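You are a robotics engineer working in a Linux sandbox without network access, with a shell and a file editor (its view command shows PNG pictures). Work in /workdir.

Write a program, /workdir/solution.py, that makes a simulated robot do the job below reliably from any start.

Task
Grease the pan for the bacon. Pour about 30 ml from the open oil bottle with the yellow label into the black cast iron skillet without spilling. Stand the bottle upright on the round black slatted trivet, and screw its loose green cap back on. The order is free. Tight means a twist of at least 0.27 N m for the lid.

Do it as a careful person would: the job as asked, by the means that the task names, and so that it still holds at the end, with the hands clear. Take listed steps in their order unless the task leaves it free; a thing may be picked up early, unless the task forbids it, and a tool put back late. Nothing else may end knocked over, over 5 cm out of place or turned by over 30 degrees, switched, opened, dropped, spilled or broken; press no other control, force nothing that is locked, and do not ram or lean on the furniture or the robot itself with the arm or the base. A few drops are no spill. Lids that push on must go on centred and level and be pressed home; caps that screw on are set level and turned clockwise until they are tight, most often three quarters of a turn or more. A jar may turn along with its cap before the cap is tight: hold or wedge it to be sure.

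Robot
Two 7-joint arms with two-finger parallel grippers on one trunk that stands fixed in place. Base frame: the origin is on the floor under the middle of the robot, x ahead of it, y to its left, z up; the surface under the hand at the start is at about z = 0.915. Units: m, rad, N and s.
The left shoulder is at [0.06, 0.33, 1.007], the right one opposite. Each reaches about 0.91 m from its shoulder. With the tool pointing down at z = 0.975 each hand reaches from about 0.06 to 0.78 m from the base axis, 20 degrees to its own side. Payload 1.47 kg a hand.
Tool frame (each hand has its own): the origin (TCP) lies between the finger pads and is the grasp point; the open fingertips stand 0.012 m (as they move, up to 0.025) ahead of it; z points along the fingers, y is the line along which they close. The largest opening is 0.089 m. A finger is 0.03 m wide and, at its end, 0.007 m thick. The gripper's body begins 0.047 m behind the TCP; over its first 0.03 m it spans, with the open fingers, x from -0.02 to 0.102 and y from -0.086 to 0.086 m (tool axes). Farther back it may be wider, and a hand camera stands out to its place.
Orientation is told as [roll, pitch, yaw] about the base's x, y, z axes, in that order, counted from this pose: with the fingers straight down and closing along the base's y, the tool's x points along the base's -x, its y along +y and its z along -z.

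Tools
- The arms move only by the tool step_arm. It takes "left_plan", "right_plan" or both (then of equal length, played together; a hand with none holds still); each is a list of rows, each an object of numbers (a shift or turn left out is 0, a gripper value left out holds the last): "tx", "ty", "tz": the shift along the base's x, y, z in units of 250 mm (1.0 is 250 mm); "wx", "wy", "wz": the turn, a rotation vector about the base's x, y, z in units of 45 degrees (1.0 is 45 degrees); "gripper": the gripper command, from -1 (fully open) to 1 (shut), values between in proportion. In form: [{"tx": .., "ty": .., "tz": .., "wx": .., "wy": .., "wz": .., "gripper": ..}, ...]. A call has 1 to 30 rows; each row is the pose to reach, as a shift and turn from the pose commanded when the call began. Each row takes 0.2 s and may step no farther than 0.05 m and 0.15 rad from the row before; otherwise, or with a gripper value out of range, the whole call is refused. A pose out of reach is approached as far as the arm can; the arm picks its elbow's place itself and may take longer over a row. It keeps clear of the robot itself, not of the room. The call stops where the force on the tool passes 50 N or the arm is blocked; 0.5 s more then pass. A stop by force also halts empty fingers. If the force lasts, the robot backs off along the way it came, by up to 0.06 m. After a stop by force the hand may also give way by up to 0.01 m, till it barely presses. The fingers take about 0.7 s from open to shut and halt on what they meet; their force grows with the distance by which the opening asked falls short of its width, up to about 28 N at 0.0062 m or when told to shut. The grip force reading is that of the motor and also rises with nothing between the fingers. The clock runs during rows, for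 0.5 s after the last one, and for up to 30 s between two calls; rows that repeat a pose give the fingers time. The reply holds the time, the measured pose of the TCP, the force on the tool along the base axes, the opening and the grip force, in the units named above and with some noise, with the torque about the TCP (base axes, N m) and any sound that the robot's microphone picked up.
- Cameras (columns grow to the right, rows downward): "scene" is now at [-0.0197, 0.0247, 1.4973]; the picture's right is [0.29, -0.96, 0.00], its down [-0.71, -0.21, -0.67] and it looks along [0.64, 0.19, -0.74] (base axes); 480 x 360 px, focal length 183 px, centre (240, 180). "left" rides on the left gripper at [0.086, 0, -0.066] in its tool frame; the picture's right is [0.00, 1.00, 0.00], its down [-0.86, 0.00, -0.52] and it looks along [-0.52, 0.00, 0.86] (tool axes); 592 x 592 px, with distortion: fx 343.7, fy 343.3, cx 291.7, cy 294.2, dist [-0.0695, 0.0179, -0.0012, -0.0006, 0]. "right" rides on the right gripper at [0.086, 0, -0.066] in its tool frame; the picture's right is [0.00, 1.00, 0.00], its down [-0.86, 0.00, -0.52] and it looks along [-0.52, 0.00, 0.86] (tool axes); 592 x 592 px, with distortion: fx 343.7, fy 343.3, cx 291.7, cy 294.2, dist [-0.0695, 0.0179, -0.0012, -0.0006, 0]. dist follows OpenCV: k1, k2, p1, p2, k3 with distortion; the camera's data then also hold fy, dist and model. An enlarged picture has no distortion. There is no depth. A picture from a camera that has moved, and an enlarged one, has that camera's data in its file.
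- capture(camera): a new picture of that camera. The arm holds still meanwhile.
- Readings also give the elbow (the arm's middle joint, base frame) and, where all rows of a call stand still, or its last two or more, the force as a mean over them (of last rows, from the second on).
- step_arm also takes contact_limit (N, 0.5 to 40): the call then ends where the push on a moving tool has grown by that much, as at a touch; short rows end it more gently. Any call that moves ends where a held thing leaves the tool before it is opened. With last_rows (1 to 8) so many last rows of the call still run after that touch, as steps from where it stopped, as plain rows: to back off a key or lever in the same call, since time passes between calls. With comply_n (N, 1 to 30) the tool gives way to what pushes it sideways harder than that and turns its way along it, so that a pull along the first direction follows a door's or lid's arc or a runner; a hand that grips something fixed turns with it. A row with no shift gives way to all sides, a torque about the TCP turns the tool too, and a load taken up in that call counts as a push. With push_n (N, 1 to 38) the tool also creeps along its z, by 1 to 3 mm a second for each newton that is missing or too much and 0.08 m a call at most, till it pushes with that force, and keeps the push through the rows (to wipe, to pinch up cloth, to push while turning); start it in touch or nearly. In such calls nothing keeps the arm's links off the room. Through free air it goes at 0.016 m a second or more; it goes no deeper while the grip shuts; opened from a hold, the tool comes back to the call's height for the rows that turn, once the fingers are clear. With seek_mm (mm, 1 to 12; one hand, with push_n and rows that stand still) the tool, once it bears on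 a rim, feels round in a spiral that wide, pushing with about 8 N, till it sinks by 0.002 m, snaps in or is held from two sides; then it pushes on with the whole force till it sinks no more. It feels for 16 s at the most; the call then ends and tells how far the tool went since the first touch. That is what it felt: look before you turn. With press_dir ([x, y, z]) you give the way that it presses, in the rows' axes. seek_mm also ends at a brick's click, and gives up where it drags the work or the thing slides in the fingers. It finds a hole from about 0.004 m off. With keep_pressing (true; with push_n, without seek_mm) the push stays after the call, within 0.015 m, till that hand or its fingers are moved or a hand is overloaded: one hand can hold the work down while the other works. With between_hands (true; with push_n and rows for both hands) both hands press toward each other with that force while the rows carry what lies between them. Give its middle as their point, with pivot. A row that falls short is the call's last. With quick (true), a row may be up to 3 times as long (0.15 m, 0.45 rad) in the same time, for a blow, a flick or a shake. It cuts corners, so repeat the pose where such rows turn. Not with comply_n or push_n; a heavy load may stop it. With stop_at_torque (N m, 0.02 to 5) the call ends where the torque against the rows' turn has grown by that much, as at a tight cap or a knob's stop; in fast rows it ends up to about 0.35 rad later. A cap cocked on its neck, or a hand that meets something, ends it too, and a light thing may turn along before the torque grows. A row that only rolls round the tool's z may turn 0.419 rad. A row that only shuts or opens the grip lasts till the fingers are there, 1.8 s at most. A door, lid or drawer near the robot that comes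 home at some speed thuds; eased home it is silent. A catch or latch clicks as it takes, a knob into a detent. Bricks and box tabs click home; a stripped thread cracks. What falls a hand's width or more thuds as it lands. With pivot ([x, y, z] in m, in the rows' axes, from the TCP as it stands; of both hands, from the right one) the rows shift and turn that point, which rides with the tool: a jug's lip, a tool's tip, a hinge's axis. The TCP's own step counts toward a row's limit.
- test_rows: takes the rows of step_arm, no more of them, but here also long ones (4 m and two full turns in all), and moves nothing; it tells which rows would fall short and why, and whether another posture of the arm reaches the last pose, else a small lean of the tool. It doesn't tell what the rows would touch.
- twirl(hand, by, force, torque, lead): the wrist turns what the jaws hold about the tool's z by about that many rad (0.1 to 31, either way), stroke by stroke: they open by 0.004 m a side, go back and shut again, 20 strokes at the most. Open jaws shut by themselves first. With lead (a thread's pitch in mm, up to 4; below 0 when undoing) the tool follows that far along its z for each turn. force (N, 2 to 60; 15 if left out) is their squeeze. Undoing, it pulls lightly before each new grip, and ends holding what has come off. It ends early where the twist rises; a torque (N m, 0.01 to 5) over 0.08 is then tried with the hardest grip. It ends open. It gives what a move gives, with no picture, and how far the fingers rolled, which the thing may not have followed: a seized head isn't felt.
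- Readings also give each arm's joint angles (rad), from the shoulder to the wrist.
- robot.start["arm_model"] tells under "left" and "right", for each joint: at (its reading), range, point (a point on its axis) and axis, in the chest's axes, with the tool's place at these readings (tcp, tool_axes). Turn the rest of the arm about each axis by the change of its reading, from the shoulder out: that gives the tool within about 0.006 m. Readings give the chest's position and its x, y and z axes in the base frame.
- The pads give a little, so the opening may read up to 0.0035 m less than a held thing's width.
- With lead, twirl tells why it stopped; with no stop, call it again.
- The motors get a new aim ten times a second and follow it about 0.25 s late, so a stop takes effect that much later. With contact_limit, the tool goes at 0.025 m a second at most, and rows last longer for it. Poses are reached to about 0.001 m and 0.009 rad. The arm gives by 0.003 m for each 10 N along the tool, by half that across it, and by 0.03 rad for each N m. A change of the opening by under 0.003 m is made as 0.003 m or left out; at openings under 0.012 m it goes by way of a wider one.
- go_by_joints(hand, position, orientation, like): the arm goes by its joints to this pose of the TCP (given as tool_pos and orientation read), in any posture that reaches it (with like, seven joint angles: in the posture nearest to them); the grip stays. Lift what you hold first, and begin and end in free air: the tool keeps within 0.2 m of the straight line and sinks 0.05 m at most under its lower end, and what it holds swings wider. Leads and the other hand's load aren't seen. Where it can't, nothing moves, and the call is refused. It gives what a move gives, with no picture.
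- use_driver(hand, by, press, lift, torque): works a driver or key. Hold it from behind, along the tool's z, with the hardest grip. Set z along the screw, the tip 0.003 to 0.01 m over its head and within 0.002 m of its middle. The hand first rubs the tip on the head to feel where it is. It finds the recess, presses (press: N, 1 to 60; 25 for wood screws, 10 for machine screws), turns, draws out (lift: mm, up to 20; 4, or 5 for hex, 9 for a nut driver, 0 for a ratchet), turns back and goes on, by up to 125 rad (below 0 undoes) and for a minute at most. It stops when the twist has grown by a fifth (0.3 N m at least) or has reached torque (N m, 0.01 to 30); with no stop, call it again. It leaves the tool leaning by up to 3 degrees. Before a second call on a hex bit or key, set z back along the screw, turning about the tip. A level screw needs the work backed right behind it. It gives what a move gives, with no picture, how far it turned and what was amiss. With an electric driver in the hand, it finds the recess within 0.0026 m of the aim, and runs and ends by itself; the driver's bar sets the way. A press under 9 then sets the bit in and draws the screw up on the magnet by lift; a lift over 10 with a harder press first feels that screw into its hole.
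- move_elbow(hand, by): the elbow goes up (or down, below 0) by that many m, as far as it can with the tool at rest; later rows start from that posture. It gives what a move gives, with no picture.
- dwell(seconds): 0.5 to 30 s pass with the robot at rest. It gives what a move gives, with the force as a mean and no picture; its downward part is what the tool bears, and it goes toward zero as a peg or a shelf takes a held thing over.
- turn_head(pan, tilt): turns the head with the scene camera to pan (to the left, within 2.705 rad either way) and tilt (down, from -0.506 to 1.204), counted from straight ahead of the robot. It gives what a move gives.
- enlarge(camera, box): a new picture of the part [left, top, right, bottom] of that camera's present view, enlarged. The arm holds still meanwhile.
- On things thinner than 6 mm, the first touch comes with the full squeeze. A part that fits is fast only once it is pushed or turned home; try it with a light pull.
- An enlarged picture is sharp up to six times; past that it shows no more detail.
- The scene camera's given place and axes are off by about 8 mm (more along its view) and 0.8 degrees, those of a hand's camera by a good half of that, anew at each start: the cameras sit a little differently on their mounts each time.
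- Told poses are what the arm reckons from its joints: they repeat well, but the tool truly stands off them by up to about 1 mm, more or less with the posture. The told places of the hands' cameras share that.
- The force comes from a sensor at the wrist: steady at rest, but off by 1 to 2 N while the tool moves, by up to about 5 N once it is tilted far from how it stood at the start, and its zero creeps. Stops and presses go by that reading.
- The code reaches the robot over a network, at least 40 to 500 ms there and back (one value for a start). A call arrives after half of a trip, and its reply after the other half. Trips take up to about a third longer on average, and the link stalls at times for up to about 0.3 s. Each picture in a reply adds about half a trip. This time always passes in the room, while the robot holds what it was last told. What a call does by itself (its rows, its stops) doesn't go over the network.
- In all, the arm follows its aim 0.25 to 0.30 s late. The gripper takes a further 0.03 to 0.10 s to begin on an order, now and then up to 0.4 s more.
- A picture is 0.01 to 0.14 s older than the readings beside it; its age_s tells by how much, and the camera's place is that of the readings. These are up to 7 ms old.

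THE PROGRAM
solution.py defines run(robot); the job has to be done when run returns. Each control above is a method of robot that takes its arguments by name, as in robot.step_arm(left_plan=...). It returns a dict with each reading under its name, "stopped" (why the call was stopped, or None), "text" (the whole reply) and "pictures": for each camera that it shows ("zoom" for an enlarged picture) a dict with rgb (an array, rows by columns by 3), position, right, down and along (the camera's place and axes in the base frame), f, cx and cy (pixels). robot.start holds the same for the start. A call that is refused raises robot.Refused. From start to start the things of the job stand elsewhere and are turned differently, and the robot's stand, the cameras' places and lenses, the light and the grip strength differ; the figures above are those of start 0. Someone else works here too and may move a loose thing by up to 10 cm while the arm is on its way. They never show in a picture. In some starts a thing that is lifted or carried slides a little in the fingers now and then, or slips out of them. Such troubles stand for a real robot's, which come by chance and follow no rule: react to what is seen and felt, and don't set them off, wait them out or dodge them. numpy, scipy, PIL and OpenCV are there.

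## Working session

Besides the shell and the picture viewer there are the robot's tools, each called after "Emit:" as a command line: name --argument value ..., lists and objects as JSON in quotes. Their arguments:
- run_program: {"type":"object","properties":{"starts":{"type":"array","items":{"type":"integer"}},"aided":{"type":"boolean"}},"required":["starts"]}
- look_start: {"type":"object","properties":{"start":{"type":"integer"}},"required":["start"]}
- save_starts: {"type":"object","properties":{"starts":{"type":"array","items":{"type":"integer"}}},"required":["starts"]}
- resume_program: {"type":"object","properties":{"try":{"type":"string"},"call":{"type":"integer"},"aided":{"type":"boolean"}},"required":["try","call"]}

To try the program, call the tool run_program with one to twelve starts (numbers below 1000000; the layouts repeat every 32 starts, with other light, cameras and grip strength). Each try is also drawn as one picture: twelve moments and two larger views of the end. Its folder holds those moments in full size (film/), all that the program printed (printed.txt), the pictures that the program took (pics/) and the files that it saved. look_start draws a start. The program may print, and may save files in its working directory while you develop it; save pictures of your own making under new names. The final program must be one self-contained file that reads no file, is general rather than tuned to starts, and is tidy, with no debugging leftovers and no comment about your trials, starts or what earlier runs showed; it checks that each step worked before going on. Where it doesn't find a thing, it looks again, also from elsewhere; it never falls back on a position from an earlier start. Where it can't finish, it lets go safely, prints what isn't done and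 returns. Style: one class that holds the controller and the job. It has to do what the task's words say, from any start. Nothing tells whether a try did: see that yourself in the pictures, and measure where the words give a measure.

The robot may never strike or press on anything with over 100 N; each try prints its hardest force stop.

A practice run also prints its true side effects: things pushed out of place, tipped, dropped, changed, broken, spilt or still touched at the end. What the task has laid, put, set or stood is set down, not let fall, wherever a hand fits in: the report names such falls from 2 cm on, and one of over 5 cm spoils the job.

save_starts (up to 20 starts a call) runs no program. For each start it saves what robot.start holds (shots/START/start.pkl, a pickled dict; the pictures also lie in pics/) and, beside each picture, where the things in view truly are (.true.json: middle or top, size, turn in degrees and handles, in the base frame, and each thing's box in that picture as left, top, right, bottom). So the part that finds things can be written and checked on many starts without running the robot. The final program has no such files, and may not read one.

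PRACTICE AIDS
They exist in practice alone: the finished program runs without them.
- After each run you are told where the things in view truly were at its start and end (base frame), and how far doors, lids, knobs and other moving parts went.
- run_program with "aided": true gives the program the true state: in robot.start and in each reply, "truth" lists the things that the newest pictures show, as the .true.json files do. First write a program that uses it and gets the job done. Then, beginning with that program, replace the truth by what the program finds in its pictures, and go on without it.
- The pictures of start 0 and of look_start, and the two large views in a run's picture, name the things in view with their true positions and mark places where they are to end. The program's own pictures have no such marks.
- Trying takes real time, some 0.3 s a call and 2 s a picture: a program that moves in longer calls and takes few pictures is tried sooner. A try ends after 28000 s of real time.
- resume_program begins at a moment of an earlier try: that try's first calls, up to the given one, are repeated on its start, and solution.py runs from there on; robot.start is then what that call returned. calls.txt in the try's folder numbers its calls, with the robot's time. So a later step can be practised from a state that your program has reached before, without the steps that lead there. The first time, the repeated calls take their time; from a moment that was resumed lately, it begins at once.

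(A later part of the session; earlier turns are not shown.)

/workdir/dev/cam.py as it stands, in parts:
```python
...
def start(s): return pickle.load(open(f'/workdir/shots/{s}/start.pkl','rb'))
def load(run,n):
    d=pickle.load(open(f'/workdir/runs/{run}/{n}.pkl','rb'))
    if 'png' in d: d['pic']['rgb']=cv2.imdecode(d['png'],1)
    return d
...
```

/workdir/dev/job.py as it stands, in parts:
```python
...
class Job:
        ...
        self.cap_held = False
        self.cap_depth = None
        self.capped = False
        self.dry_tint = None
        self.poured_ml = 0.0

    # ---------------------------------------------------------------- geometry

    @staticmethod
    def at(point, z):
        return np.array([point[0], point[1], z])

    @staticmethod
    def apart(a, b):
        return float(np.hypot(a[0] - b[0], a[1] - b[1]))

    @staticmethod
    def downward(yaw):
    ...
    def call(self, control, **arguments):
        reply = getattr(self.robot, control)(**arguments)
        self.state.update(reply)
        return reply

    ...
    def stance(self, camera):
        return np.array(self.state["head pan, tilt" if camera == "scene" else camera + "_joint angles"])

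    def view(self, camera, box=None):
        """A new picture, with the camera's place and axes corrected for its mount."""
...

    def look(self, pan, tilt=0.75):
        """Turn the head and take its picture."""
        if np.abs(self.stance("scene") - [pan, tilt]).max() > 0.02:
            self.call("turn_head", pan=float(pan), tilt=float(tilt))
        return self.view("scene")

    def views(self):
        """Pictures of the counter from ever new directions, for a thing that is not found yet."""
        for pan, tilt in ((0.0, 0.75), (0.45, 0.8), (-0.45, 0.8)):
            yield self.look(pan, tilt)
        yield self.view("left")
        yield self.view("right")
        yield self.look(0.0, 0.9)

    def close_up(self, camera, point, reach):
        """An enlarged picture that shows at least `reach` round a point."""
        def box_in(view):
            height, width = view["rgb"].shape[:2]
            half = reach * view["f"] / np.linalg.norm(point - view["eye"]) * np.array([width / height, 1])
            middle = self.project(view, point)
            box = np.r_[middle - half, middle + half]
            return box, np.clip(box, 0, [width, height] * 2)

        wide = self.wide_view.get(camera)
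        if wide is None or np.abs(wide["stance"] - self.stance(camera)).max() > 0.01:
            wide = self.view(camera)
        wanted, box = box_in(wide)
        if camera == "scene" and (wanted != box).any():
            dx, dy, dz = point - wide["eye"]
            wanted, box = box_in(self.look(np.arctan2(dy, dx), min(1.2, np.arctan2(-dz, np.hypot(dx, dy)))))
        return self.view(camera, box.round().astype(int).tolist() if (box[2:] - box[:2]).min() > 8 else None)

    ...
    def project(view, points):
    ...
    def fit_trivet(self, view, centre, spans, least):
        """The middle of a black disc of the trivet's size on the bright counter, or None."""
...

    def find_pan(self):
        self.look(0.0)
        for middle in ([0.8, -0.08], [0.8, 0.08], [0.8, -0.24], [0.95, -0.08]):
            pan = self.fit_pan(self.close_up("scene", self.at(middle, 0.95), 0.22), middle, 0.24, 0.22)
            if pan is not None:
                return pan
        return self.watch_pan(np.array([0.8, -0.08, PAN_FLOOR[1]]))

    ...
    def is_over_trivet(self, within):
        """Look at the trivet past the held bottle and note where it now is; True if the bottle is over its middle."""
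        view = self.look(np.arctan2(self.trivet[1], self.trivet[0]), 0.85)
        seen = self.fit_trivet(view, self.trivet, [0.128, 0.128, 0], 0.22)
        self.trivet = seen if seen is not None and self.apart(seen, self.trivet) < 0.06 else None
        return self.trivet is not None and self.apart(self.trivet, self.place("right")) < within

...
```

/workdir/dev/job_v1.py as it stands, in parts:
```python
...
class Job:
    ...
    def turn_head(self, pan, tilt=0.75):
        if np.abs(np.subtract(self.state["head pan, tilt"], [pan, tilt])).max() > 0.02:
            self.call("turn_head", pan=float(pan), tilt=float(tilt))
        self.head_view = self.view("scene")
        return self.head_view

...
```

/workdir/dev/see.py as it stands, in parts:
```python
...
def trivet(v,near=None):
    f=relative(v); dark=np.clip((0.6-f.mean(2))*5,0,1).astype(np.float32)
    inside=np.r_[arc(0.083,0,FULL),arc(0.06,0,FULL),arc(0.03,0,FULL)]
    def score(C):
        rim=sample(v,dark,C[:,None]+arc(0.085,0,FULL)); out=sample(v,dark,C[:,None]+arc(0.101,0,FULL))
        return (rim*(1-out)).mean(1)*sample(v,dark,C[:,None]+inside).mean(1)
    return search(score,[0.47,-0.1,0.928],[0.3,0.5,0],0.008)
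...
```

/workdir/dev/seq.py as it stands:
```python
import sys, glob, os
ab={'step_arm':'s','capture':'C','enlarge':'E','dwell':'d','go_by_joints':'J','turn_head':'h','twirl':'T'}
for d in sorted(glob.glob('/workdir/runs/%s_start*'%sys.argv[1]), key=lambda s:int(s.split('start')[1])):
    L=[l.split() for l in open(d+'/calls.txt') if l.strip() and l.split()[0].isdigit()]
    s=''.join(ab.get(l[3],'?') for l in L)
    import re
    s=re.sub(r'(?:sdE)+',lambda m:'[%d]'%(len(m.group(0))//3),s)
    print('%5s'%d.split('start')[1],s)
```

View /workdir/dev/v.png

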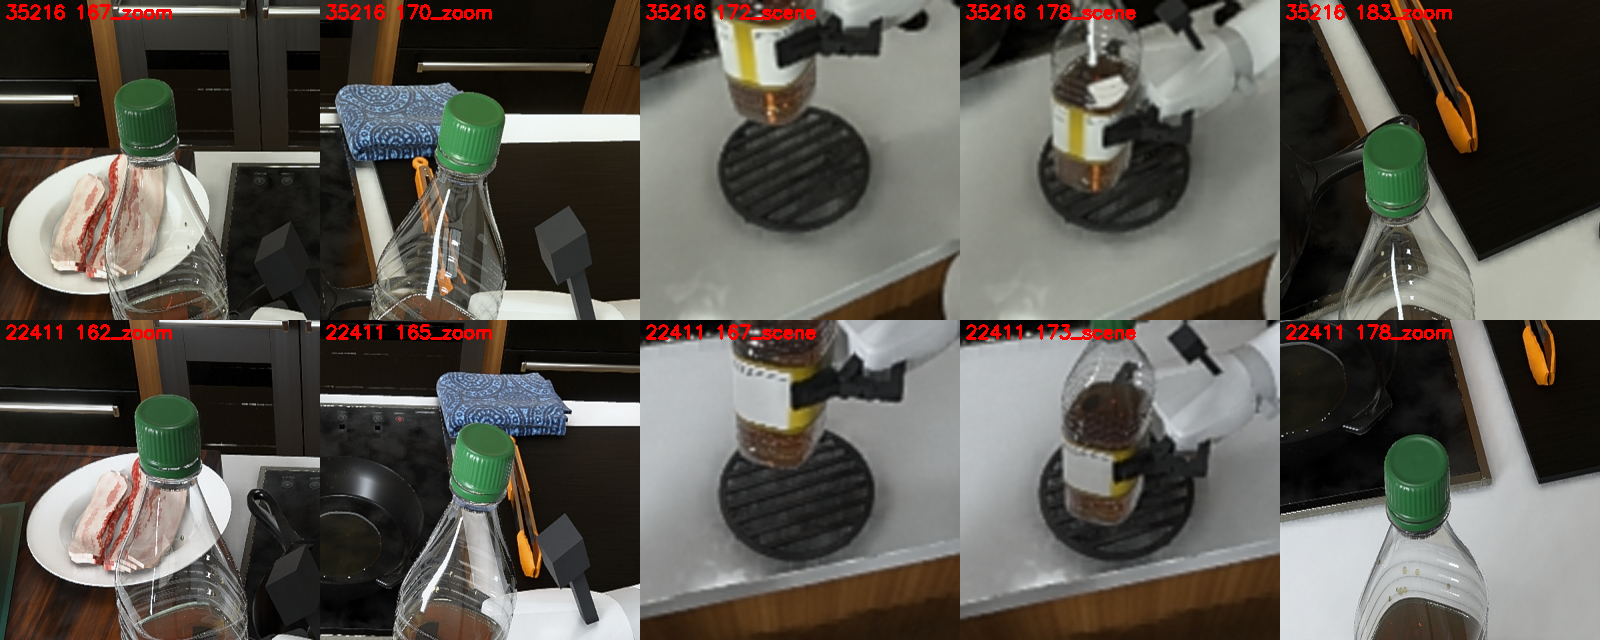

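```bash
cd /workdir; cp dev/job.py dev/job_v5.py; cat dev/job.py dev/harness.py > solution.py
```

```text
(no output)
```

Emit:
run_program --starts '[35216,22411,110]' --aided true

```text
start 35216: the program ran to its end; ended at 262 s after 159 calls; force stops 0; side effects: none; picture: runs/032_start35216/film.png
truly, at the start (base frame, m): sunflower oil bottle middle [0.42, 0.202, 1.051], turned 29.0 degrees; cast iron skillet middle [0.665, -0.07, 0.954], turned -91.0 degrees; trivet top [0.349, -0.177, 0.933], turned -84.0 degrees; trivet middle [0.349, -0.177, 0.924], turned -84.0 degrees; lid middle [0.31, 0.02, 0.924], turned -90.0 degrees; pepper mill middle [0.35, 0.45, 1.005], turned -90.0 degrees
truly, at the end (base frame, m): sunflower oil bottle middle [0.354, -0.169, 1.069], turned 40.0 degrees; cast iron skillet middle [0.665, -0.07, 0.954], turned -91.0 degrees; lid middle [0.354, -0.169, 1.201], turned -68.0 degrees; pepper mill middle [0.35, 0.45, 1.005], turned -90.0 degrees; trivet middle [0.349, -0.177, 0.924], turned -84.0 degrees; soap pump middle [0.534, -0.562, 1.053], slid to -0.0 (shut 0.0, open 0.014); disposer button middle [0.528, -0.442, 0.933], slid to -0.0 (shut 0.0, open 0.006)
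truly, parts that move: soap pump slides from 0 (shut) to 14 (open) mm: -0 at the start, -0 to -0 on the way, -0 at the end; disposer button slides from 0 (shut) to 6 (open) mm: -0 at the start, -0 to -0 on the way, -0 at the end; soap spout collar turns from 0 (shut) to 60 (open) degrees: 0 at the start, 0 to 0 on the way, 0 at the end
About 29 ml of oil are in the skillet.
All done.

start 22411: the program ran to its end; ended at 269 s after 151 calls; force stops 0; side effects: none; picture: runs/032_start22411/film.png
truly, at the start (base frame, m): sunflower oil bottle middle [0.436, 0.17, 1.051], turned -54.0 degrees; cast iron skillet middle [0.822, 0.05, 0.954], turned 39.0 degrees; trivet top [0.335, -0.084, 0.933], turned 97.0 degrees; trivet middle [0.335, -0.084, 0.924], turned 97.0 degrees; lid middle [0.36, 0.07, 0.924], turned -90.0 degrees
truly, at the end (base frame, m): sunflower oil bottle middle [0.322, -0.07, 1.069], turned -30.0 degrees; cast iron skillet middle [0.822, 0.05, 0.954], turned 39.0 degrees; trivet top [0.335, -0.084, 0.933], turned 97.0 degrees; lid middle [0.322, -0.07, 1.201], turned -56.0 degrees; pepper mill middle [0.4, 0.5, 1.005], turned -90.0 degrees; soap pump middle [0.584, -0.512, 1.053], slid to -0.0 (shut 0.0, open 0.014); disposer button middle [0.578, -0.392, 0.933], slid to -0.0 (shut 0.0, open 0.006); trivet middle [0.335, -0.084, 0.924], turned 97.0 degrees
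truly, parts that move: soap pump slides from 0 (shut) to 14 (open) mm: -0 at the start, -0 to -0 on the way, -0 at the end; soap spout collar turns from 0 (shut) to 60 (open) degrees: 0 at the start, 0 to 0 on the way, 0 at the end; disposer button slides from 0 (shut) to 6 (open) mm: -0 at the start, -0 to -0 on the way, -0 at the end
About 31 ml of oil are in the skillet.
All done.

start 110: the program ran to its end; ended at 336 s after 179 calls; force stops 0; side effects: none; picture: runs/032_start110/film.png
truly, at the start (base frame, m): sunflower oil bottle middle [0.487, 0.303, 1.051], turned 130.0 degrees; cast iron skillet middle [0.758, -0.141, 0.954], turned 9.0 degrees; trivet top [0.384, -0.24, 0.933], turned -96.0 degrees; lid middle [0.36, -0.03, 0.924], turned -90.0 degrees; pepper mill middle [0.4, 0.4, 1.005], turned -90.0 degrees; trivet middle [0.384, -0.24, 0.924], turned -96.0 degrees
truly, at the end (base frame, m): sunflower oil bottle middle [0.389, -0.235, 1.069], turned 125.0 degrees; cast iron skillet middle [0.758, -0.141, 0.954], turned 9.0 degrees; lid middle [0.389, -0.235, 1.201], turned -80.0 degrees; pepper mill middle [0.4, 0.4, 1.005], turned -90.0 degrees; trivet middle [0.384, -0.24, 0.924], turned -96.0 degrees
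truly, parts that move: disposer button slides from 0 (shut) to 6 (open) mm: -0 at the start, -0 to -0 on the way, -0 at the end; soap spout collar turns from 0 (shut) to 60 (open) degrees: 0 at the start, 0 to 0 on the way, 0 at the end; soap pump slides from 0 (shut) to 14 (open) mm: -0 at the start, -0 to -0 on the way, -0 at the end
About 29 ml of oil are in the skillet.
All done.
```

```bash
cd /workdir; cp dev/job.py solution.py; for s in 35216 22411 110; do echo == $s; grep -n "find_trivet" runs/032_start$s/trace.txt | head -1 | cut -c1-150; n=$(grep -n "cap_bottle" runs/032_start$s/trace.txt | tail -1 | cut -d: -f1); tail -n +$n runs/032_start$s/trace.txt | cut -c1-170 | grep -v "TRUE lid\|weight"; done
```

```text
== 35216
9:   7.3  find_trivet () -> [0.352, -0.164, 0.928]
 235.5  cap_bottle () -> True
 235.5 persist (<locals>) -> True
 238.4     TRUE bottle [0.41, 0.102, 1.183] 25.0 0 in hand [0.0335, -0.0005, 0.0019]
 238.4      search fit_cap [0.411, 0.1068, 1.3056] 0.89 
 238.4    check_hold () -> True
 238.4   take_bottle () -> None
 241.6     TRUE bottle [0.352, -0.161, 1.187] 41.0 0 in hand [0.0337, 0.0001, 0.0028]
 241.6      search fit_cap [0.3508, -0.1481, 1.3097] 0.86 
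 241.6    check_hold () -> True
 241.6   carry ([0.352, -0.164, 0.928]) -> None
 243.0      search fit_trivet [0.3545, -0.17, 0.928] 0.81 
 243.0    fit_trivet (<view 48>,[0.352, -0.164, 0.928],(0.128,0.128,0),0.22) -> [0.3545, -0.17, 0.928]
 243.0   is_over_trivet (0.007) -> False
 244.2     TRUE bottle [0.354, -0.168, 1.186] 40.0 0 in hand [0.0333, -0.0005, 0.0024]
 244.2      search fit_cap [0.3539, -0.1608, 1.3088] 0.88 
 244.2    check_hold () -> True
 244.2   carry ([0.3545, -0.17, 0.928]) -> None
 244.2      search fit_trivet [0.3545, -0.17, 0.928] 0.82 
 244.2    fit_trivet (<view 50>,[0.3545, -0.17, 0.928],(0.128,0.128,0),0.22) -> [0.3545, -0.17, 0.928]
 244.2   is_over_trivet (0.01) -> True
 249.3    CALL 150 step_arm [0.3548, -0.1707, 1.036] [0.2804, 0.4198, 1.3401] ["stopped in row 13 (right hand): the force on the tool changed by as much as was asked; the
 252.4    lower_until (2) -> True
 252.4   set_down (0.933) -> None
 252.4    TRUE bottle [0.354, -0.168, 1.07] 40.0 0 in hand [0.0341, -0.0004, 0.0029]
 252.4      search fit_trivet [0.357, -0.173, 0.928] 0.52 
 252.4    fit_trivet (<view 51>,[0.3545, -0.17, 0.928],(0.128,0.128,0),0.22) -> [0.357, -0.173, 0.928]
 252.4   is_over_trivet (0.025) -> True
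 255.6    grip (right,0.0887) -> 0.0884
 257.8   release_bottle () -> None
 262.0   rest_right () -> None
 262.0    search fit_cap [0.3528, -0.1596, 1.1975] 0.90 
 262.0  put_bottle_away () -> True
 262.0 persist (<locals>) -> True
== 22411
9:   7.5  find_trivet () -> [0.3235, -0.0755, 0.928]
 242.3  cap_bottle () -> True
 242.3 persist (<locals>) -> True
 246.0     TRUE bottle [0.418, 0.129, 1.18] -57.0 3 in hand [0.0307, 0.0001, -0.0003]
 246.0      search fit_cap [0.4159, 0.1215, 1.3077] 0.90 
 246.0    check_hold () -> True
 246.0   take_bottle () -> None
 248.8     TRUE bottle [0.324, -0.076, 1.182] -30.0 3 in hand [0.0314, 0.0006, 0.0001]
 248.8      search fit_cap [0.3249, -0.0812, 1.3047] 0.93 
 248.8    check_hold () -> True
 248.8   carry ([0.3235, -0.0755, 0.928]) -> None
 250.2      search fit_trivet [0.325, -0.0775, 0.928] 0.71 
 250.2    fit_trivet (<view 47>,[0.3235, -0.0755, 0.928],(0.128,0.128,0),0.22) -> [0.325, -0.0775, 0.928]
 250.2   is_over_trivet (0.007) -> True
 255.2    CALL 142 step_arm [0.3235, -0.0762, 1.04] [0.2799, 0.4201, 1.3404] ["stopped in row 12 (right hand): the force on the tool changed by as much as was asked; the 
 258.3    lower_until (2) -> True
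 258.3   set_down (0.933) -> None
 258.3    TRUE bottle [0.324, -0.076, 1.071] -30.0 3 in hand [0.031, 0.0005, -0.0001]
 258.3      search fit_trivet [0.3265, -0.0785, 0.928] 0.47 
 258.3    fit_trivet (<view 48>,[0.325, -0.0775, 0.928],(0.128,0.128,0),0.22) -> [0.3265, -0.0785, 0.928]
 258.3   is_over_trivet (0.025) -> True
 261.4    grip (right,0.0887) -> 0.0888
 263.6   release_bottle () -> None
 268.4   rest_right () -> None
 268.4   TRUE bottle [0.322, -0.07, 1.069] -30.0 0 
 268.4    search fit_cap [0.3202, -0.0668, 1.1975] 0.92 
 268.4  put_bottle_away () -> True
 268.4 persist (<locals>) -> True
== 110
9:   8.5  find_trivet () -> [0.386, -0.225, 0.928]
 264.0  cap_bottle () -> True
 264.0 persist (<locals>) -> True
 267.3     TRUE bottle [0.411, 0.112, 1.152] 126.0 2 in hand [0.0019, -0.0001, -0.0031]
 267.3      search fit_cap [0.4115, 0.1138, 1.277] 0.85 
 267.3    check_hold () -> True
 272.8     CALL 136 step_arm [0.4119, 0.1159, 1.0502] [0.2804, 0.4194, 1.3399] ["stopped in row 13 (right hand): the force on the tool changed by as much as was asked; th
 276.4     lower_until (2) -> True
 276.4      TRUE bottle [0.412, 0.113, 1.052] 126.0 0 in hand [0.002, 0.0004, -0.0034]
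 276.4       search fit_cap [0.4122, 0.1171, 1.1799] 0.89 
 276.4     check_hold () -> True
 276.4    set_down (0.915) -> None
 279.3     grip (right,0.0887) -> 0.0889
 279.3      search fit_cap [0.4123, 0.1184, 1.1795] 0.92 
 284.3      grip (right,0) -> 0.076
 284.3     shut_on_bottle () -> True
 284.3    grip_anew () -> True
 287.3     TRUE bottle [0.411, 0.113, 1.153] 126.0 2 in hand [0.0027, -0.0, -0.0023]
 287.3      search fit_cap [0.4105, 0.1138, 1.2785] 0.85 
 287.3    check_hold () -> True
 292.8     CALL 149 step_arm [0.412, 0.1161, 1.0491] [0.2805, 0.4194, 1.3399] ["stopped in row 13 (right hand): the force on the tool changed by as much as was asked; the
 296.4     lower_until (2) -> True
 296.4      TRUE bottle [0.411, 0.113, 1.052] 126.0 1 in hand [0.003, -0.0005, -0.0029]
 296.4       search fit_cap [0.412, 0.1145, 1.1806] 0.88 
 296.4     check_hold () -> True
 296.4    set_down (0.915) -> None
 299.0     grip (right,0.0887) -> 0.0889
 299.0     TRUE bottle [0.412, 0.117, 1.052] 126.0 0 in hand [0.0031, -0.0001, 0.0012]
 299.0      search fit_cap [0.4125, 0.1206, 1.1795] 0.92 
 304.0      grip (right,0) -> 0.0767
 304.0     shut_on_bottle () -> True
 304.0    grip_anew () -> True
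 306.9     TRUE bottle [0.412, 0.118, 1.182] 126.0 0 in hand [0.0327, 0.0002, 0.0026]
 306.9      search fit_cap [0.4127, 0.1235, 1.3067] 0.90 
 306.9    check_hold () -> True
 306.9   take_bottle () -> None
 311.1     TRUE bottle [0.387, -0.222, 1.184] 128.0 0 in hand [0.0323, 0.0003, 0.0036]
 311.1      search fit_cap [0.3887, -0.2103, 1.3111] 0.94 
 311.1    check_hold () -> True
 311.1   carry ([0.386, -0.225, 0.928]) -> None
 313.0      search fit_trivet [0.388, -0.2375, 0.928] 0.86 
 313.0    fit_trivet (<view 53>,[0.386, -0.225, 0.928],(0.128,0.128,0),0.22) -> [0.388, -0.2375, 0.928]
 313.0   is_over_trivet (0.007) -> False
 314.6     TRUE bottle [0.389, -0.234, 1.182] 126.0 1 in hand [0.0324, 0.0003, 0.0036]
 314.6      search fit_cap [0.3893, -0.2266, 1.3069] 0.94 
 314.6    check_hold () -> True
 314.6   carry ([0.388, -0.2375, 0.928]) -> None
 316.2      search fit_trivet [0.3885, -0.237, 0.928] 0.88 
 316.2    fit_trivet (<view 55>,[0.388, -0.2375, 0.928],(0.128,0.128,0),0.22) -> [0.3885, -0.237, 0.928]
 316.2   is_over_trivet (0.01) -> True
 321.7    CALL 170 step_arm [0.3885, -0.2378, 1.037] [0.2805, 0.4193, 1.3399] ["stopped in row 13 (right hand): the force on the tool changed by as much as was asked; the
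 325.4    lower_until (2) -> True
 325.4   set_down (0.933) -> None
 325.4    TRUE bottle [0.389, -0.235, 1.07] 126.0 0 in hand [0.0331, -0.0, 0.0027]
 325.4      search fit_trivet [0.3875, -0.2395, 0.928] 0.50 
 325.4    fit_trivet (<view 56>,[0.3885, -0.237, 0.928],(0.128,0.128,0),0.22) -> [0.3875, -0.2395, 0.928]
 325.4   is_over_trivet (0.025) -> True
 328.3    grip (right,0.0887) -> 0.0889
 330.7   release_bottle () -> None
 335.3   rest_right () -> None
 335.3    search fit_cap [0.3893, -0.2284, 1.1975] 0.94 
 335.3  put_bottle_away () -> True
 335.3 persist (<locals>) -> True
```

```bash
cd /workdir; n=$(grep -n "take_cap ()" runs/032_start22411/trace.txt | tail -1 | cut -d: -f1); tail -n +$n runs/032_start22411/trace.txt | cut -c1-200 | head -60; grep -n "calibrate_head\|reach_bottle\|find_bottle" runs/032_start22411/trace.txt | cut -c1-160
```

```text
 147.5   take_cap () -> None
 156.9     TRUE bottle [0.416, 0.121, 1.193] -58.0 4 in hand [0.0291, 0.0004, 0.0009]
 156.9     TRUE lid [0.395, 0.29, 1.231] -90.0 0 in hand [-0.0004, 0.0005, 0.0184]
 156.9       search fit_ring [0.4137, 0.1113, 1.3097] 0.78 
 156.9     fit_ring (<view 37>,[0.4133, 0.1093, 1.2843],(0,0.04,0.04),<arr>) -> [0.4137, 0.1113, 1.3097]
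 156.9    check_hold () -> True
 156.9   carry ([0.415, 0.12, 0.915]) -> None
 162.2    CALL 103 step_arm [0.4156, 0.1209, 1.0241] [0.3955, 0.2897, 1.2494] ["stopped in row 12 (right hand): the force on the tool changed by as much as was asked; the commanded pose now lies on th
 163.3     weight () -> 6.04
 165.4     weight () -> 0.56
 165.4    lower_until (2) -> True
 165.4   set_down (0.915) -> None
 167.8    grip (right,0.0887) -> 0.0888
 167.8    TRUE bottle [0.417, 0.128, 1.052] -58.0 0 in hand [0.028, -0.0003, 0.0075]
 167.8      search fit_ring [0.418, 0.131, 1.1695] 0.94 
 167.8    fit_ring (<view 38>,[0.4157, 0.1204, 1.1695],(0.04,0.04,0),<arr>) -> [0.418, 0.131, 1.1695]
 170.1     weight () -> 0.04
 171.7     grip (right,0) -> 0.0736
 171.7    shut_on_bottle () -> True
 171.7   grip_anew () -> True
 172.8    weight () -> -1.63
 175.0    weight () -> -7.76
 177.1    weight () -> -10.76
 177.1   lower_until (-10) -> True
 179.7    TRUE bottle [0.419, 0.13, 1.052] -57.0 0 in hand [0.0339, 0.0006, 0.0019]
 179.7    TRUE lid [0.418, 0.13, 1.227] -90.0 0 in hand [0.0, 0.0004, 0.0188]
 179.7      search fit_cap [0.4193, 0.1301, 1.2258] 0.79 
 179.7    see_cap_in_hand (<view 39>) -> True
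 179.7      search fit_ring [0.417, 0.1307, 1.1695] 0.39 
 179.7    fit_ring (<view 39>,[0.4182, 0.1286, 1.1695],(0.022,0.022,0),<arr>) -> [0.417, 0.1307, 1.1695]
 184.1      search fit_cap [0.4173, 0.1296, 1.2259] 0.78 
 184.1    see_cap_in_hand (<view 40>) -> True
 184.1      search fit_ring [0.4202, 0.1295, 1.1695] 0.73 
 184.1    fit_ring (<view 40>,[0.417, 0.1307, 1.1695],(0.022,0.022,0),<arr>) -> [0.4202, 0.1295, 1.1695]
 184.1   locate_neck () -> [0.418, 0.1285]
 185.5    TRUE lid [0.418, 0.129, 1.208] -177.0 0 in hand [-0.0001, -0.0, 0.0154]
 185.5      search fit_cap [0.4179, 0.1287, 1.2075] 0.82 
 185.5    see_cap_in_hand (<view 41>) -> True
 188.2    CALL 123 step_arm [0.4182, 0.1288, 1.0181] [0.4173, 0.1289, 1.2121] ["stopped in row 9 (left hand): the force on the tool changed by as much as was asked; the commanded pose now lies on the 
 188.2     TRUE lid [0.417, 0.129, 1.197] -177.0 0 in hand [0.0003, 0.0001, 0.0151]
 188.2       search fit_cap [0.4173, 0.1285, 1.1962] 0.81 
 188.2     see_cap_in_hand (<view 42>) -> True
 188.2    cap_is_seated () -> False
 195.2    CALL 125 step_arm [0.4177, 0.1298, 1.0182] [0.4184, 0.1316, 1.2007] ['the left tool went since the first touch: [0.001, 0.0028, -0.0113]', 'stopped in row 3 (left hand): it sank and bears ag
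 195.2     TRUE lid [0.418, 0.131, 1.186] -177.0 0 in hand [0.0004, -0.0005, 0.0147]
 195.2       search fit_cap [0.4184, 0.1314, 1.1845] 0.61 
 195.2     see_cap_in_hand (<view 43>) -> True
 195.2    cap_is_seated () -> True
 195.2   seat_cap ([0.418, 0.1285]) -> True
 197.8    grip (left,0.046) -> 0.0464
 233.4    CALL 129 twirl [0.4176, 0.1294, 1.0181] [0.4182, 0.1306, 1.2014] ['fingers rolled: 4.259', 'strokes: 4', 'stopped: the twist at the wrist rose to the torque asked for']
 233.4   tighten_cap ([0.418, 0.1285],2) -> True
 235.3   grip (left,0.0887) -> 0.0888
 242.3    change_posture (left,[0.28, 0.42, 1.34],<arr>,(0,-0.4,0,1.4,0,2,-2)) -> None
 242.3   rest_left () -> None
 242.3   TRUE lid [0.418, 0.13, 1.183] -83.0 0 
 242.3    search fit_cap [0.4176, 0.1321, 1.1795] 0.93 
 242.3  cap_bottle () -> True
 242.3 persist (<locals>) -> True
 246.0     TRUE bottle [0.418, 0.129, 1.18] -57.0 3 in hand [0.0307, 0.0001, -0.0003]
19:   7.5     find_bottle () -> [0.434, 0.1706, 1.1695]
29:  24.0     calibrate_head (<view 8>,[0.4342, 0.1706, 1.1695],[0.436, 0.1719, 1.1695]) -> None
32:  27.7    reach_bottle () -> True
```

```bash
cd /workdir; python - <<'E'
import json,glob
seen=set()
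for z in sorted(glob.glob('runs/031_start35216/pics/*scene.json')+glob.glob('runs/031_start3202/pics/*scene.json')):
    j=json.load(open(z)); k=tuple(round(x,2) for x in j['along'])
    if k not in seen: seen.add(k); print(z[-25:],j['position'],k)
s=open('dev/job.py').read()
old=s[s.index('    def look(self, pan, tilt=0.75):'):s.index('    def views(self):')]
new='''    def turn_head(self, pan, tilt, within):
        if np.abs(self.stance("scene") - [pan, tilt]).max() > within:
            self.call("turn_head", pan=float(pan), tilt=float(tilt))

    def face(self, point):
        """Turn the head towards a point, since its camera errs least in the middle of the picture."""
        dx, dy, dz = point - self.robot.start["pictures"]["scene"]["position"]
        self.turn_head(np.arctan2(dy, dx), min(1.2, np.arctan2(-dz, np.hypot(dx, dy))), 0.1)

    def look(self, pan, tilt=0.75):
        """Turn the head and take its picture."""
        self.turn_head(pan, tilt, 0.02)
        return self.view("scene")

'''
s=s.replace(old,new)
old=s[s.index('    def close_up(self, camera, point, reach):'):s.index('    @staticmethod\n    def project')]
new='''    def close_up(self, camera, point, reach):
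        """An enlarged picture that shows at least `reach` round a point."""
        if camera == "scene":
            self.face(point)
        wide = self.wide_view.get(camera)
        if wide is None or np.abs(wide["stance"] - self.stance(camera)).max() > 0.01:
            wide = self.view(camera)
        height, width = wide["rgb"].shape[:2]
        half = reach * wide["f"] / np.linalg.norm(point - wide["eye"]) * np.array([width / height, 1])
        middle = self.project(wide, point)
        box = np.clip(np.r_[middle - half, middle + half], 0, [width, height] * 2)
        return self.view(camera, box.round().astype(int).tolist() if (box[2:] - box[:2]).min() > 8 else None)

'''
s=s.replace(old,new)
s=s.replace('''    def find_pan(self):
        self.look(0.0)
''','''    def find_pan(self):
''')
s=s.replace('''        view = self.look(np.arctan2(self.trivet[1], self.trivet[0]), 0.85)
        seen = self.fit_trivet(view, self.trivet, [0.128, 0.128, 0], 0.22)
''','''        self.face(self.trivet)
        seen = self.fit_trivet(self.view("scene"), self.trivet, [0.128, 0.128, 0], 0.22)
''')
open('dev/job.py','w').write(s)
E
diff dev/job_v5.py dev/job.py; awk 'length>120' dev/job.py; cat dev/job.py dev/harness.py > solution.py; cat dev/sumr.py
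```

```text
t3202/pics/000_scene.json [-0.0054, -0.0072, 1.5185] (0.82, -0.06, -0.57)
t3202/pics/006_scene.json [-0.0115, 0.0001, 1.5047] (0.73, 0.0, -0.68)
t3202/pics/163_scene.json [-0.0281, -0.0424, 1.4959] (0.57, -0.33, -0.75)
35216/pics/000_scene.json [-0.0137, -0.0042, 1.5005] (0.7, -0.03, -0.71)
35216/pics/172_scene.json [-0.0246, -0.036, 1.4958] (0.6, -0.28, -0.75)
281a282,290
>     def turn_head(self, pan, tilt, within):
>         if np.abs(self.stance("scene") - [pan, tilt]).max() > within:
>             self.call("turn_head", pan=float(pan), tilt=float(tilt))
> 
>     def face(self, point):
>         """Turn the head towards a point, since its camera errs least in the middle of the picture."""
>         dx, dy, dz = point - self.robot.start["pictures"]["scene"]["position"]
>         self.turn_head(np.arctan2(dy, dx), min(1.2, np.arctan2(-dz, np.hypot(dx, dy))), 0.1)
> 
284,285c293
<         if np.abs(self.stance("scene") - [pan, tilt]).max() > 0.02:
<             self.call("turn_head", pan=float(pan), tilt=float(tilt))
---
>         self.turn_head(pan, tilt, 0.02)
298,304c306,307
<         def box_in(view):
<             height, width = view["rgb"].shape[:2]
<             half = reach * view["f"] / np.linalg.norm(point - view["eye"]) * np.array([width / height, 1])
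<             middle = self.project(view, point)
<             box = np.r_[middle - half, middle + half]
<             return box, np.clip(box, 0, [width, height] * 2)
< 
---
>         if camera == "scene":
>             self.face(point)
308,311c311,314
<         wanted, box = box_in(wide)
<         if camera == "scene" and (wanted != box).any():
<             dx, dy, dz = point - wide["eye"]
<             wanted, box = box_in(self.look(np.arctan2(dy, dx), min(1.2, np.arctan2(-dz, np.hypot(dx, dy)))))
---
>         height, width = wide["rgb"].shape[:2]
>         half = reach * wide["f"] / np.linalg.norm(point - wide["eye"]) * np.array([width / height, 1])
>         middle = self.project(wide, point)
>         box = np.clip(np.r_[middle - half, middle + half], 0, [width, height] * 2)
497d499
<         self.look(0.0)
969,970c971,972
<         view = self.look(np.arctan2(self.trivet[1], self.trivet[0]), 0.85)
<         seen = self.fit_trivet(view, self.trivet, [0.128, 0.128, 0], 0.22)
---
>         self.face(self.trivet)
>         seen = self.fit_trivet(self.view("scene"), self.trivet, [0.128, 0.128, 0], 0.22)
import sys,glob,re,collections
for d in sorted(glob.glob('/workdir/runs/%s_*'%sys.argv[1])):
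    L=open(d+'/trace.txt').read().split('\n'); sc=collections.defaultdict(list); ev=[]; pud=[]
    for l in L:
        m=re.search(r'search (\w+) \[.*\] (-?[\d.]+) ?(LOW)?',l)
        if m: sc[m[1]].append(float(m[2]))
        if m and m[3]: ev.append('%s LOW %s@%s'%(m[1],m[2],l.split()[0]))
        if 'twirl' in l: ev.append('twirl '+str(re.findall(r'rolled: (-?[\d.]+)',l))+('' if 'torque asked' in l else l[l.index('stopp'):][:80] if 'stopp' in l else ' nostop')+' z'+re.findall(r', ([\d.]+)\] \[\'',l)[0])
        elif 'since the first touch' in l: ev.append('seek'+re.findall(r'touch: (\[.*?\])',l)[0])
        elif 'CALL' in l and 'changed by as much' not in l: ev.append(l[:6]+l[l.rindex('] [')+2:][:130])
        if 'puddle_ml' in l: pud.append('%.0f'%float(l.split()[-1]))
        if 'TRUE bottle' in l and 'in hand' in l:
            h=eval(l[l.index('in hand')+8:])
            if abs(h[0]-0.031)>0.005 or abs(h[2])>0.007: ev.append('slid%s@%s'%([round(x*1e3) for x in h],l.split()[0]))
        if '-> False' in l and not 'lower_until' in l: ev.append(l.split()[1]+' False@'+l.split()[0])
    print(d[-9:],' '.join('%s %.2f'%(k.replace('fit_','')[:6],min(x for x in v if x>0.0 or len(v)==1)) for k,v in sc.items()),'|',','.join(pud))
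    print('    ','; '.join(ev)[:900]); t=open(d+'/printed.txt').read()
    if 'Trouble' in t or 'Not done' in t: print('    ',t[:600])
```

Emit:
run_program --starts '[35216,22411,116,3202,16009,103]' --aided true

```text
start 35216: the program ran to its end; ended at 287 s after 187 calls; force stops 0; side effects: none; picture: runs/033_start35216/film.png
truly, at the start (base frame, m): sunflower oil bottle middle [0.42, 0.202, 1.051], turned 29.0 degrees; cast iron skillet middle [0.665, -0.07, 0.954], turned -91.0 degrees; trivet top [0.349, -0.177, 0.933], turned -84.0 degrees; trivet middle [0.349, -0.177, 0.924], turned -84.0 degrees; lid middle [0.31, 0.02, 0.924], turned -90.0 degrees; pepper mill middle [0.35, 0.45, 1.005], turned -90.0 degrees
truly, at the end (base frame, m): sunflower oil bottle middle [0.348, -0.174, 1.069], turned 40.0 degrees; cast iron skillet middle [0.665, -0.07, 0.954], turned -91.0 degrees; lid middle [0.348, -0.174, 1.201], turned -68.0 degrees; pepper mill middle [0.35, 0.45, 1.005], turned -90.0 degrees; trivet middle [0.349, -0.177, 0.924], turned -84.0 degrees; soap pump middle [0.534, -0.562, 1.053], slid to -0.0 (shut 0.0, open 0.014); disposer button middle [0.528, -0.442, 0.933], slid to -0.0 (shut 0.0, open 0.006)
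truly, parts that move: soap pump slides from 0 (shut) to 14 (open) mm: -0 at the start, -0 to -0 on the way, -0 at the end; disposer button slides from 0 (shut) to 6 (open) mm: -0 at the start, -0 to -0 on the way, -0 at the end; soap spout collar turns from 0 (shut) to 60 (open) degrees: 0 at the start, 0 to 0 on the way, 0 at the end
About 31 ml of oil are in the skillet.
All done.

start 22411: the program ran to its end; ended at 292 s after 186 calls; force stops 0; side effects: none; picture: runs/033_start22411/film.png
truly, at the start (base frame, m): sunflower oil bottle middle [0.436, 0.17, 1.051], turned -54.0 degrees; cast iron skillet middle [0.822, 0.05, 0.954], turned 39.0 degrees; trivet top [0.335, -0.084, 0.933], turned 97.0 degrees; trivet middle [0.335, -0.084, 0.924], turned 97.0 degrees; lid middle [0.36, 0.07, 0.924], turned -90.0 degrees
truly, at the end (base frame, m): sunflower oil bottle middle [0.327, -0.07, 1.069], turned -34.0 degrees; cast iron skillet middle [0.822, 0.05, 0.954], turned 39.0 degrees; trivet top [0.335, -0.084, 0.933], turned 97.0 degrees; lid middle [0.327, -0.07, 1.201], turned -57.0 degrees; pepper mill middle [0.4, 0.5, 1.005], turned -90.0 degrees; soap pump middle [0.584, -0.512, 1.053], slid to -0.0 (shut 0.0, open 0.014); disposer button middle [0.578, -0.392, 0.933], slid to -0.0 (shut 0.0, open 0.006); trivet middle [0.335, -0.084, 0.924], turned 97.0 degrees
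truly, parts that move: soap pump slides from 0 (shut) to 14 (open) mm: -0 at the start, -0 to -0 on the way, -0 at the end; soap spout collar turns from 0 (shut) to 60 (open) degrees: 0 at the start, 0 to 0 on the way, 0 at the end; disposer button slides from 0 (shut) to 6 (open) mm: -0 at the start, -0 to -0 on the way, -0 at the end
About 29 ml of oil are in the skillet.
All done.

start 116: the program ran to its end; ended at 358 s after 189 calls; force stops 0; side effects: none; picture: runs/033_start116/film.png
truly, at the start (base frame, m): sunflower oil bottle middle [0.405, 0.332, 1.051], turned -30.0 degrees; cast iron skillet middle [0.819, -0.094, 0.954], turned 7.0 degrees; trivet top [0.429, -0.273, 0.933], turned -130.0 degrees; trivet middle [0.429, -0.273, 0.924], turned -130.0 degrees; soap pump middle [0.584, -0.562, 1.053], slid to -0.0 (shut 0.0, open 0.014); soap spout collar middle [0.584, -0.546, 1.031], turned to 0.0 degrees (shut 0.0, open 60.0); disposer button middle [0.578, -0.442, 0.933], slid to -0.0 (shut 0.0, open 0.006); lid middle [0.36, 0.02, 0.924], turned -90.0 degrees
truly, at the end (base frame, m): sunflower oil bottle middle [0.432, -0.26, 1.069], turned -67.0 degrees; cast iron skillet middle [0.819, -0.094, 0.954], turned 7.0 degrees; lid middle [0.432, -0.26, 1.201], turned -94.0 degrees; pepper mill middle [0.4, 0.45, 1.005], turned -90.0 degrees; trivet middle [0.429, -0.273, 0.924], turned -130.0 degrees; soap pump middle [0.584, -0.562, 1.053], slid to -0.0 (shut 0.0, open 0.014); disposer button middle [0.578, -0.442, 0.933], slid to -0.0 (shut 0.0, open 0.006)
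truly, parts that move: soap pump slides from 0 (shut) to 14 (open) mm: -0 at the start, -0 to -0 on the way, -0 at the end; soap spout collar turns from 0 (shut) to 60 (open) degrees: 0 at the start, 0 to 0 on the way, 0 at the end; disposer button slides from 0 (shut) to 6 (open) mm: -0 at the start, -0 to -0 on the way, -0 at the end
About 32 ml of oil are in the skillet.
All done.

start 3202: the program ran to its end; ended at 353 s after 180 calls; force stops 0; side effects: none; picture: runs/033_start3202/film.png
truly, at the start (base frame, m): sunflower oil bottle middle [0.454, 0.197, 1.051], turned 109.0 degrees; cast iron skillet middle [0.965, -0.213, 0.954], turned -6.0 degrees; trivet top [0.567, -0.331, 0.933], turned 133.0 degrees; pepper mill middle [0.5, 0.3, 1.005], turned -90.0 degrees; lid middle [0.46, -0.13, 0.924], turned -90.0 degrees
truly, at the end (base frame, m): sunflower oil bottle middle [0.565, -0.329, 1.069], turned 46.0 degrees; cast iron skillet middle [0.965, -0.213, 0.954], turned -6.0 degrees; lid middle [0.565, -0.329, 1.201], turned -125.0 degrees; trivet middle [0.567, -0.331, 0.924], turned 133.0 degrees; pepper mill middle [0.5, 0.3, 1.005], turned -90.0 degrees
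truly, parts that move: disposer button slides from 0 (shut) to 6 (open) mm: -0 at the start, -0 to -0 on the way, -0 at the end; soap pump slides from 0 (shut) to 14 (open) mm: -0 at the start, -0 to -0 on the way, -0 at the end
About 30 ml of oil are in the skillet.
All done.

start 16009: the program ran to its end; ended at 271 s after 162 calls; force stops 0; side effects: none; picture: runs/033_start16009/film.png
truly, at the start (base frame, m): sunflower oil bottle middle [0.44, 0.027, 1.051], turned -122.0 degrees; cast iron skillet middle [0.759, -0.081, 0.954], turned -14.0 degrees; trivet top [0.33, -0.187, 0.933], turned -110.0 degrees; trivet middle [0.33, -0.187, 0.924], turned -110.0 degrees; lid middle [0.31, 0.02, 0.924], turned -90.0 degrees
truly, at the end (base frame, m): sunflower oil bottle middle [0.336, -0.187, 1.069], turned -97.0 degrees; cast iron skillet middle [0.759, -0.081, 0.954], turned -14.0 degrees; lid middle [0.336, -0.187, 1.201], turned -64.0 degrees; pepper mill middle [0.35, 0.45, 1.005], turned -90.0 degrees; trivet middle [0.33, -0.187, 0.924], turned -110.0 degrees; soap pump middle [0.534, -0.562, 1.053], slid to -0.0 (shut 0.0, open 0.014); disposer button middle [0.528, -0.442, 0.933], slid to -0.0 (shut 0.0, open 0.006)
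truly, parts that move: soap pump slides from 0 (shut) to 14 (open) mm: -0 at the start, -0 to -0 on the way, -0 at the end; soap spout collar turns from 0 (shut) to 60 (open) degrees: 0 at the start, 0 to 0 on the way, 0 at the end; disposer button slides from 0 (shut) to 6 (open) mm: -0 at the start, -0 to -0 on the way, -0 at the end
About 30 ml of oil are in the skillet.
All done.

start 103: the program ran to its end; ended at 311 s after 199 calls; force stops 0; side effects: none; picture: runs/033_start103/film.png
truly, at the start (base frame, m): sunflower oil bottle middle [0.475, 0.147, 1.051], turned 15.0 degrees; cast iron skillet middle [0.858, -0.124, 0.954], turned -1.0 degrees; trivet top [0.398, -0.422, 0.933], turned -141.0 degrees; lid middle [0.36, -0.03, 0.924], turned -90.0 degrees; pepper mill middle [0.4, 0.4, 1.005], turned -90.0 degrees
truly, at the end (base frame, m): sunflower oil bottle middle [0.396, -0.412, 1.069], turned 4.0 degrees; cast iron skillet middle [0.858, -0.124, 0.954], turned -1.0 degrees; lid middle [0.396, -0.412, 1.201], turned -105.0 degrees; pepper mill middle [0.4, 0.4, 1.005], turned -90.0 degrees; trivet middle [0.398, -0.422, 0.924], turned -141.0 degrees
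truly, parts that move: disposer button slides from 0 (shut) to 6 (open) mm: -0 at the start, -0 to -0 on the way, -0 at the end; soap pump slides from 0 (shut) to 14 (open) mm: -0 at the start, -0 to -0 on the way, -0 at the end
About 33 ml of oil are in the skillet.
All done.
```

```bash
cd /workdir; cp dev/job.py solution.py; python dev/sumr.py 033 | cut -c1-520; python dev/seq.py 033; for s in 35216 22411 116 3202 16009 103; do echo == $s; grep "find_pan\|watch_pan" runs/033_start$s/trace.txt | cut -c1-110;  grep "search fit_pan" runs/033_start$s/trace.txt | head -1; n=$(grep -n "cap_bottle" runs/033_start$s/trace.txt | tail -1 | cut -d: -f1); tail -n +$n runs/033_start$s/trace.txt | cut -c1-110 | grep "TRUE bottle\|search" | tail -6; done
```

```text
_start103 trivet 0.48 pan 0.47 ring 0.41 calibr 74.61 cap 0.62 | 0,0,0,0,0,0,0,4,11,17,22,26,33
     slid[24, 0, 5]@136.9; slid[24, 1, 5]@174.4; slid[24, 0, 5]@186.0; twirl ['4.241'] z1.2015; slid[-17, 1, 4]@258.4; slid[-17, 0, 4]@267.2; slid[-18, 2, 6]@269.8; is_over_trivet False@287.1
_start116 trivet 0.50 pan 0.47 ring 0.42 calibr 45.57 cap 0.61 | 0,0,0,0,4,11,17,23,28,32
     slid[3, 0, 1]@48.5; slid[3, -1, 1]@60.4; twirl ['4.625'] z1.2016; is_over_trivet False@328.9
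tart16009 trivet 0.47 pan 0.32 ring 0.44 calibr 79.94 cap 0.65 | 0,0,0,0,0,7,16,24,30
     twirl ['4.224'] z1.201
tart22411 trivet 0.40 pan 0.52 ring 0.37 calibr 75.79 cap 0.63 | 0,0,0,0,0,0,6,13,18,22,29
     slid[22, -1, 3]@170.6; slid[23, -1, 3]@180.2; slid[22, 0, 9]@182.7; cap_is_seated False@203.8; seek[0.0015, 0.0005, -0.0115]; twirl ['4.259'] z1.2015; slid[25, 0, 2]@263.5; is_over_trivet False@265.3; slid[19, 0, 2]@267.9; slid[19, 0, 2]@279.1
start3202 trivet 0.46 pan 0.50 ring 0.39 calibr 79.51 cap 0.53 | 0,0,0,0,0,3,9,14,18,26,30
     cap_is_seated False@240.7; seek[0.0004, -0.0003, 0.0]; twirl ['4.747'] z1.2029; is_over_trivet False@324.2
tart35216 trivet 0.50 pan 0.48 ring 0.27 calibr 58.24 cap 0.61 | 0,0,0,0,1,6,14,20,24,28,31
     cap_is_seated False@199.4; seek[0.0018, 0.0012, -0.0114]; twirl ['4.66'] z1.2017; is_over_trivet False@264.2
  103 JsJhChCEhChCEssCsCsEsEdsshCEdshCEJsCECssEEdE[13]ssssJCshCEhCCCCssCsCsssssssCsCssshCEssdsdshCEsdsdsdsdsCsCssCsCssTsssJEshCEssdsdhCEsEsdsshCEshCEhCshCEhCssdsdCsssshCE
  116 JsJhChCEhChCEssCsCsEsEdsshCEssdsdhCEsEsdsshCEdshCEJsCECssEEdE[10]ssssJCshCEhCCCCssCsCssssssCsCssshCEssdsdshCEsdsdsdsdsCsCssCsCssTsssJEshCEshCEhCshCEhCssdsdCsssshCE
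 3202 JsJhChCEhChCEssCsCssEsEdsshCEdshCEJsCECssEEdE[11]ssssJCshCEhCCCCssCsCssssssCsCssshCEssdsdshCEsdsdsdsdsCsCsssCsCsCsssTsssJEshCEshCEhCshCEhCssdsdCsssshCE
16009 JsJhChCEhChCEssCsCsEsEdsshCEdsEJsCECssEEdE[9]ssssJCshCEhCCCCssCsCssssssCsCssshCEssdsdshCEsdsdsdsdsCsCsCsCssssTsssJEshCEshCEhCssdsdCsssshCE
22411 JsJhChCEhChCEssCsCssEsEdsshCEdshCEJsCECssEEdE[11]ssssJCshCEhCCCCssCsCssssssssCsCssshCEssdsdhCEsEsdsdsdsdsCsCssCsCsCsssTsssJEshCEshCEhCshCEhCssdsdhCEhCsssshCE
35216 JsJhChCEhChCEssCsCsEsEdsshCEdshCEJsCECssEEdEEEsEEE[11]ssssJCshCEhCCCCssCsCssssssCsCssshCEssdsdsdshCEsdsdsdsdsCsCssCsCsCssssTsssJEshCEshCEhCshCEhCssdsdCsssshCE
== 35216
   9.0   find_pan () -> [0.6616, -0.0117, 0.928]
  49.2   watch_pan ([0.6616, -0.0117, 0.928]) -> [0.6614, -0.0258, 0.928]
   9.0      search fit_pan [0.6616, -0.0117, 0.928] 0.60 
 266.7     TRUE bottle [0.347, -0.173, 1.184] 40.0 0 in hand [0.0342, 0.0001, 0.0033]
 266.7      search fit_cap [0.3468, -0.1709, 1.3123] 0.78 
 268.3      search fit_trivet [0.348, -0.176, 0.928] 0.81 
 276.4    TRUE bottle [0.347, -0.174, 1.07] 40.0 0 in hand [0.0341, -0.0005, 0.0026]
 276.4      search fit_trivet [0.348, -0.1765, 0.928] 0.50 
 287.3    search fit_cap [0.3477, -0.1724, 1.1975] 0.90 
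== 22411
   9.2   find_pan () -> [0.7657, 0.0188, 0.928]
  52.3   watch_pan ([0.7657, 0.0188, 0.928]) -> [0.782, 0.0224, 0.928]
   9.2      search fit_pan [0.7657, 0.0188, 0.928] 0.52 
 269.7      search fit_trivet [0.3305, -0.0835, 0.928] 0.69 
 279.1     TRUE bottle [0.329, -0.082, 1.072] -31.0 5 in hand [0.0192, -0.0002, 0.0024]
 279.1      search fit_cap [0.3312, -0.0897, 1.2036] 0.91 
 280.8      search fit_trivet [0.33, -0.0825, 0.928] 0.40 
 291.9   TRUE bottle [0.327, -0.07, 1.069] -34.0 0 
 291.9    search fit_cap [0.3304, -0.0686, 1.1975] 0.90 
== 116
  10.7   find_pan () -> [0.7766, -0.0959, 0.928]
  90.3   watch_pan ([0.7766, -0.0959, 0.928]) -> [0.7661, -0.1049, 0.928]
  10.7      search fit_pan [0.7766, -0.0959, 0.928] 0.47 
 332.4      search fit_cap [0.4271, -0.2736, 1.31] 0.91 
 335.0      search fit_trivet [0.43, -0.267, 0.928] 0.90 
 344.6    TRUE bottle [0.429, -0.267, 1.071] -66.0 3 in hand [0.0296, -0.0001, 0.0005]
 344.6      search fit_trivet [0.4285, -0.2695, 0.928] 0.50 
 356.7   TRUE bottle [0.432, -0.26, 1.069] -67.0 0 
 356.7    search fit_cap [0.4323, -0.258, 1.1975] 0.95 
== 3202
  10.9   find_pan () -> [0.9011, -0.2021, 0.928]
  64.3   watch_pan ([0.9011, -0.2021, 0.928]) -> [0.9106, -0.2082, 0.928]
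  10.9      search fit_pan [0.9011, -0.2021, 0.928] 0.50 
 327.4     TRUE bottle [0.566, -0.328, 1.183] 46.0 1 in hand [0.0321, 0.0003, 0.0018]
 327.4      search fit_cap [0.568, -0.326, 1.3097] 0.95 
 329.8      search fit_trivet [0.5635, -0.3275, 0.928] 0.94 
 339.2    TRUE bottle [0.566, -0.328, 1.07] 46.0 0 in hand [0.0321, 0.0002, 0.0025]
 339.2      search fit_trivet [0.557, -0.327, 0.928] 0.46 
 351.8    search fit_cap [0.5616, -0.3264, 1.1975] 0.53 
== 16009
   9.7   find_pan () -> [0.7272, -0.0746, 0.928]
  50.4   watch_pan ([0.7272, -0.0746, 0.928]) -> [0.7092, -0.0642, 0.928]
   9.7      search fit_pan [0.7272, -0.0746, 0.928] 0.32 
 249.0     TRUE bottle [0.336, -0.186, 1.184] -97.0 0 in hand [0.0338, 0.0003, 0.0019]
 249.0      search fit_cap [0.3345, -0.1809, 1.3174] 0.95 
 250.8      search fit_trivet [0.331, -0.184, 0.928] 0.84 
 259.0    TRUE bottle [0.336, -0.187, 1.07] -97.0 0 in hand [0.0344, 0.0001, 0.0011]
 259.0      search fit_trivet [0.3305, -0.183, 0.928] 0.47 
 270.4    search fit_cap [0.341, -0.1843, 1.1975] 0.89 
== 103
   9.3   find_pan () -> [0.7874, -0.1166, 0.928]
  51.6   watch_pan ([0.7874, -0.1166, 0.928]) -> [0.8049, -0.1263, 0.928]
   9.3      search fit_pan [0.7874, -0.1166, 0.928] 0.47 
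 289.5     TRUE bottle [0.396, -0.411, 1.186] 3.0 0 in hand [0.0308, 0.0001, 0.0034]
 289.5      search fit_cap [0.398, -0.408, 1.3099] 0.96 
 291.0      search fit_trivet [0.3965, -0.414, 0.928] 0.93 
 298.9    TRUE bottle [0.396, -0.412, 1.07] 4.0 0 in hand [0.0312, 0.0004, 0.0031]
 298.9      search fit_trivet [0.394, -0.4145, 0.928] 0.48 
 310.4    search fit_cap [0.3915, -0.404, 1.1975] 0.96 
```

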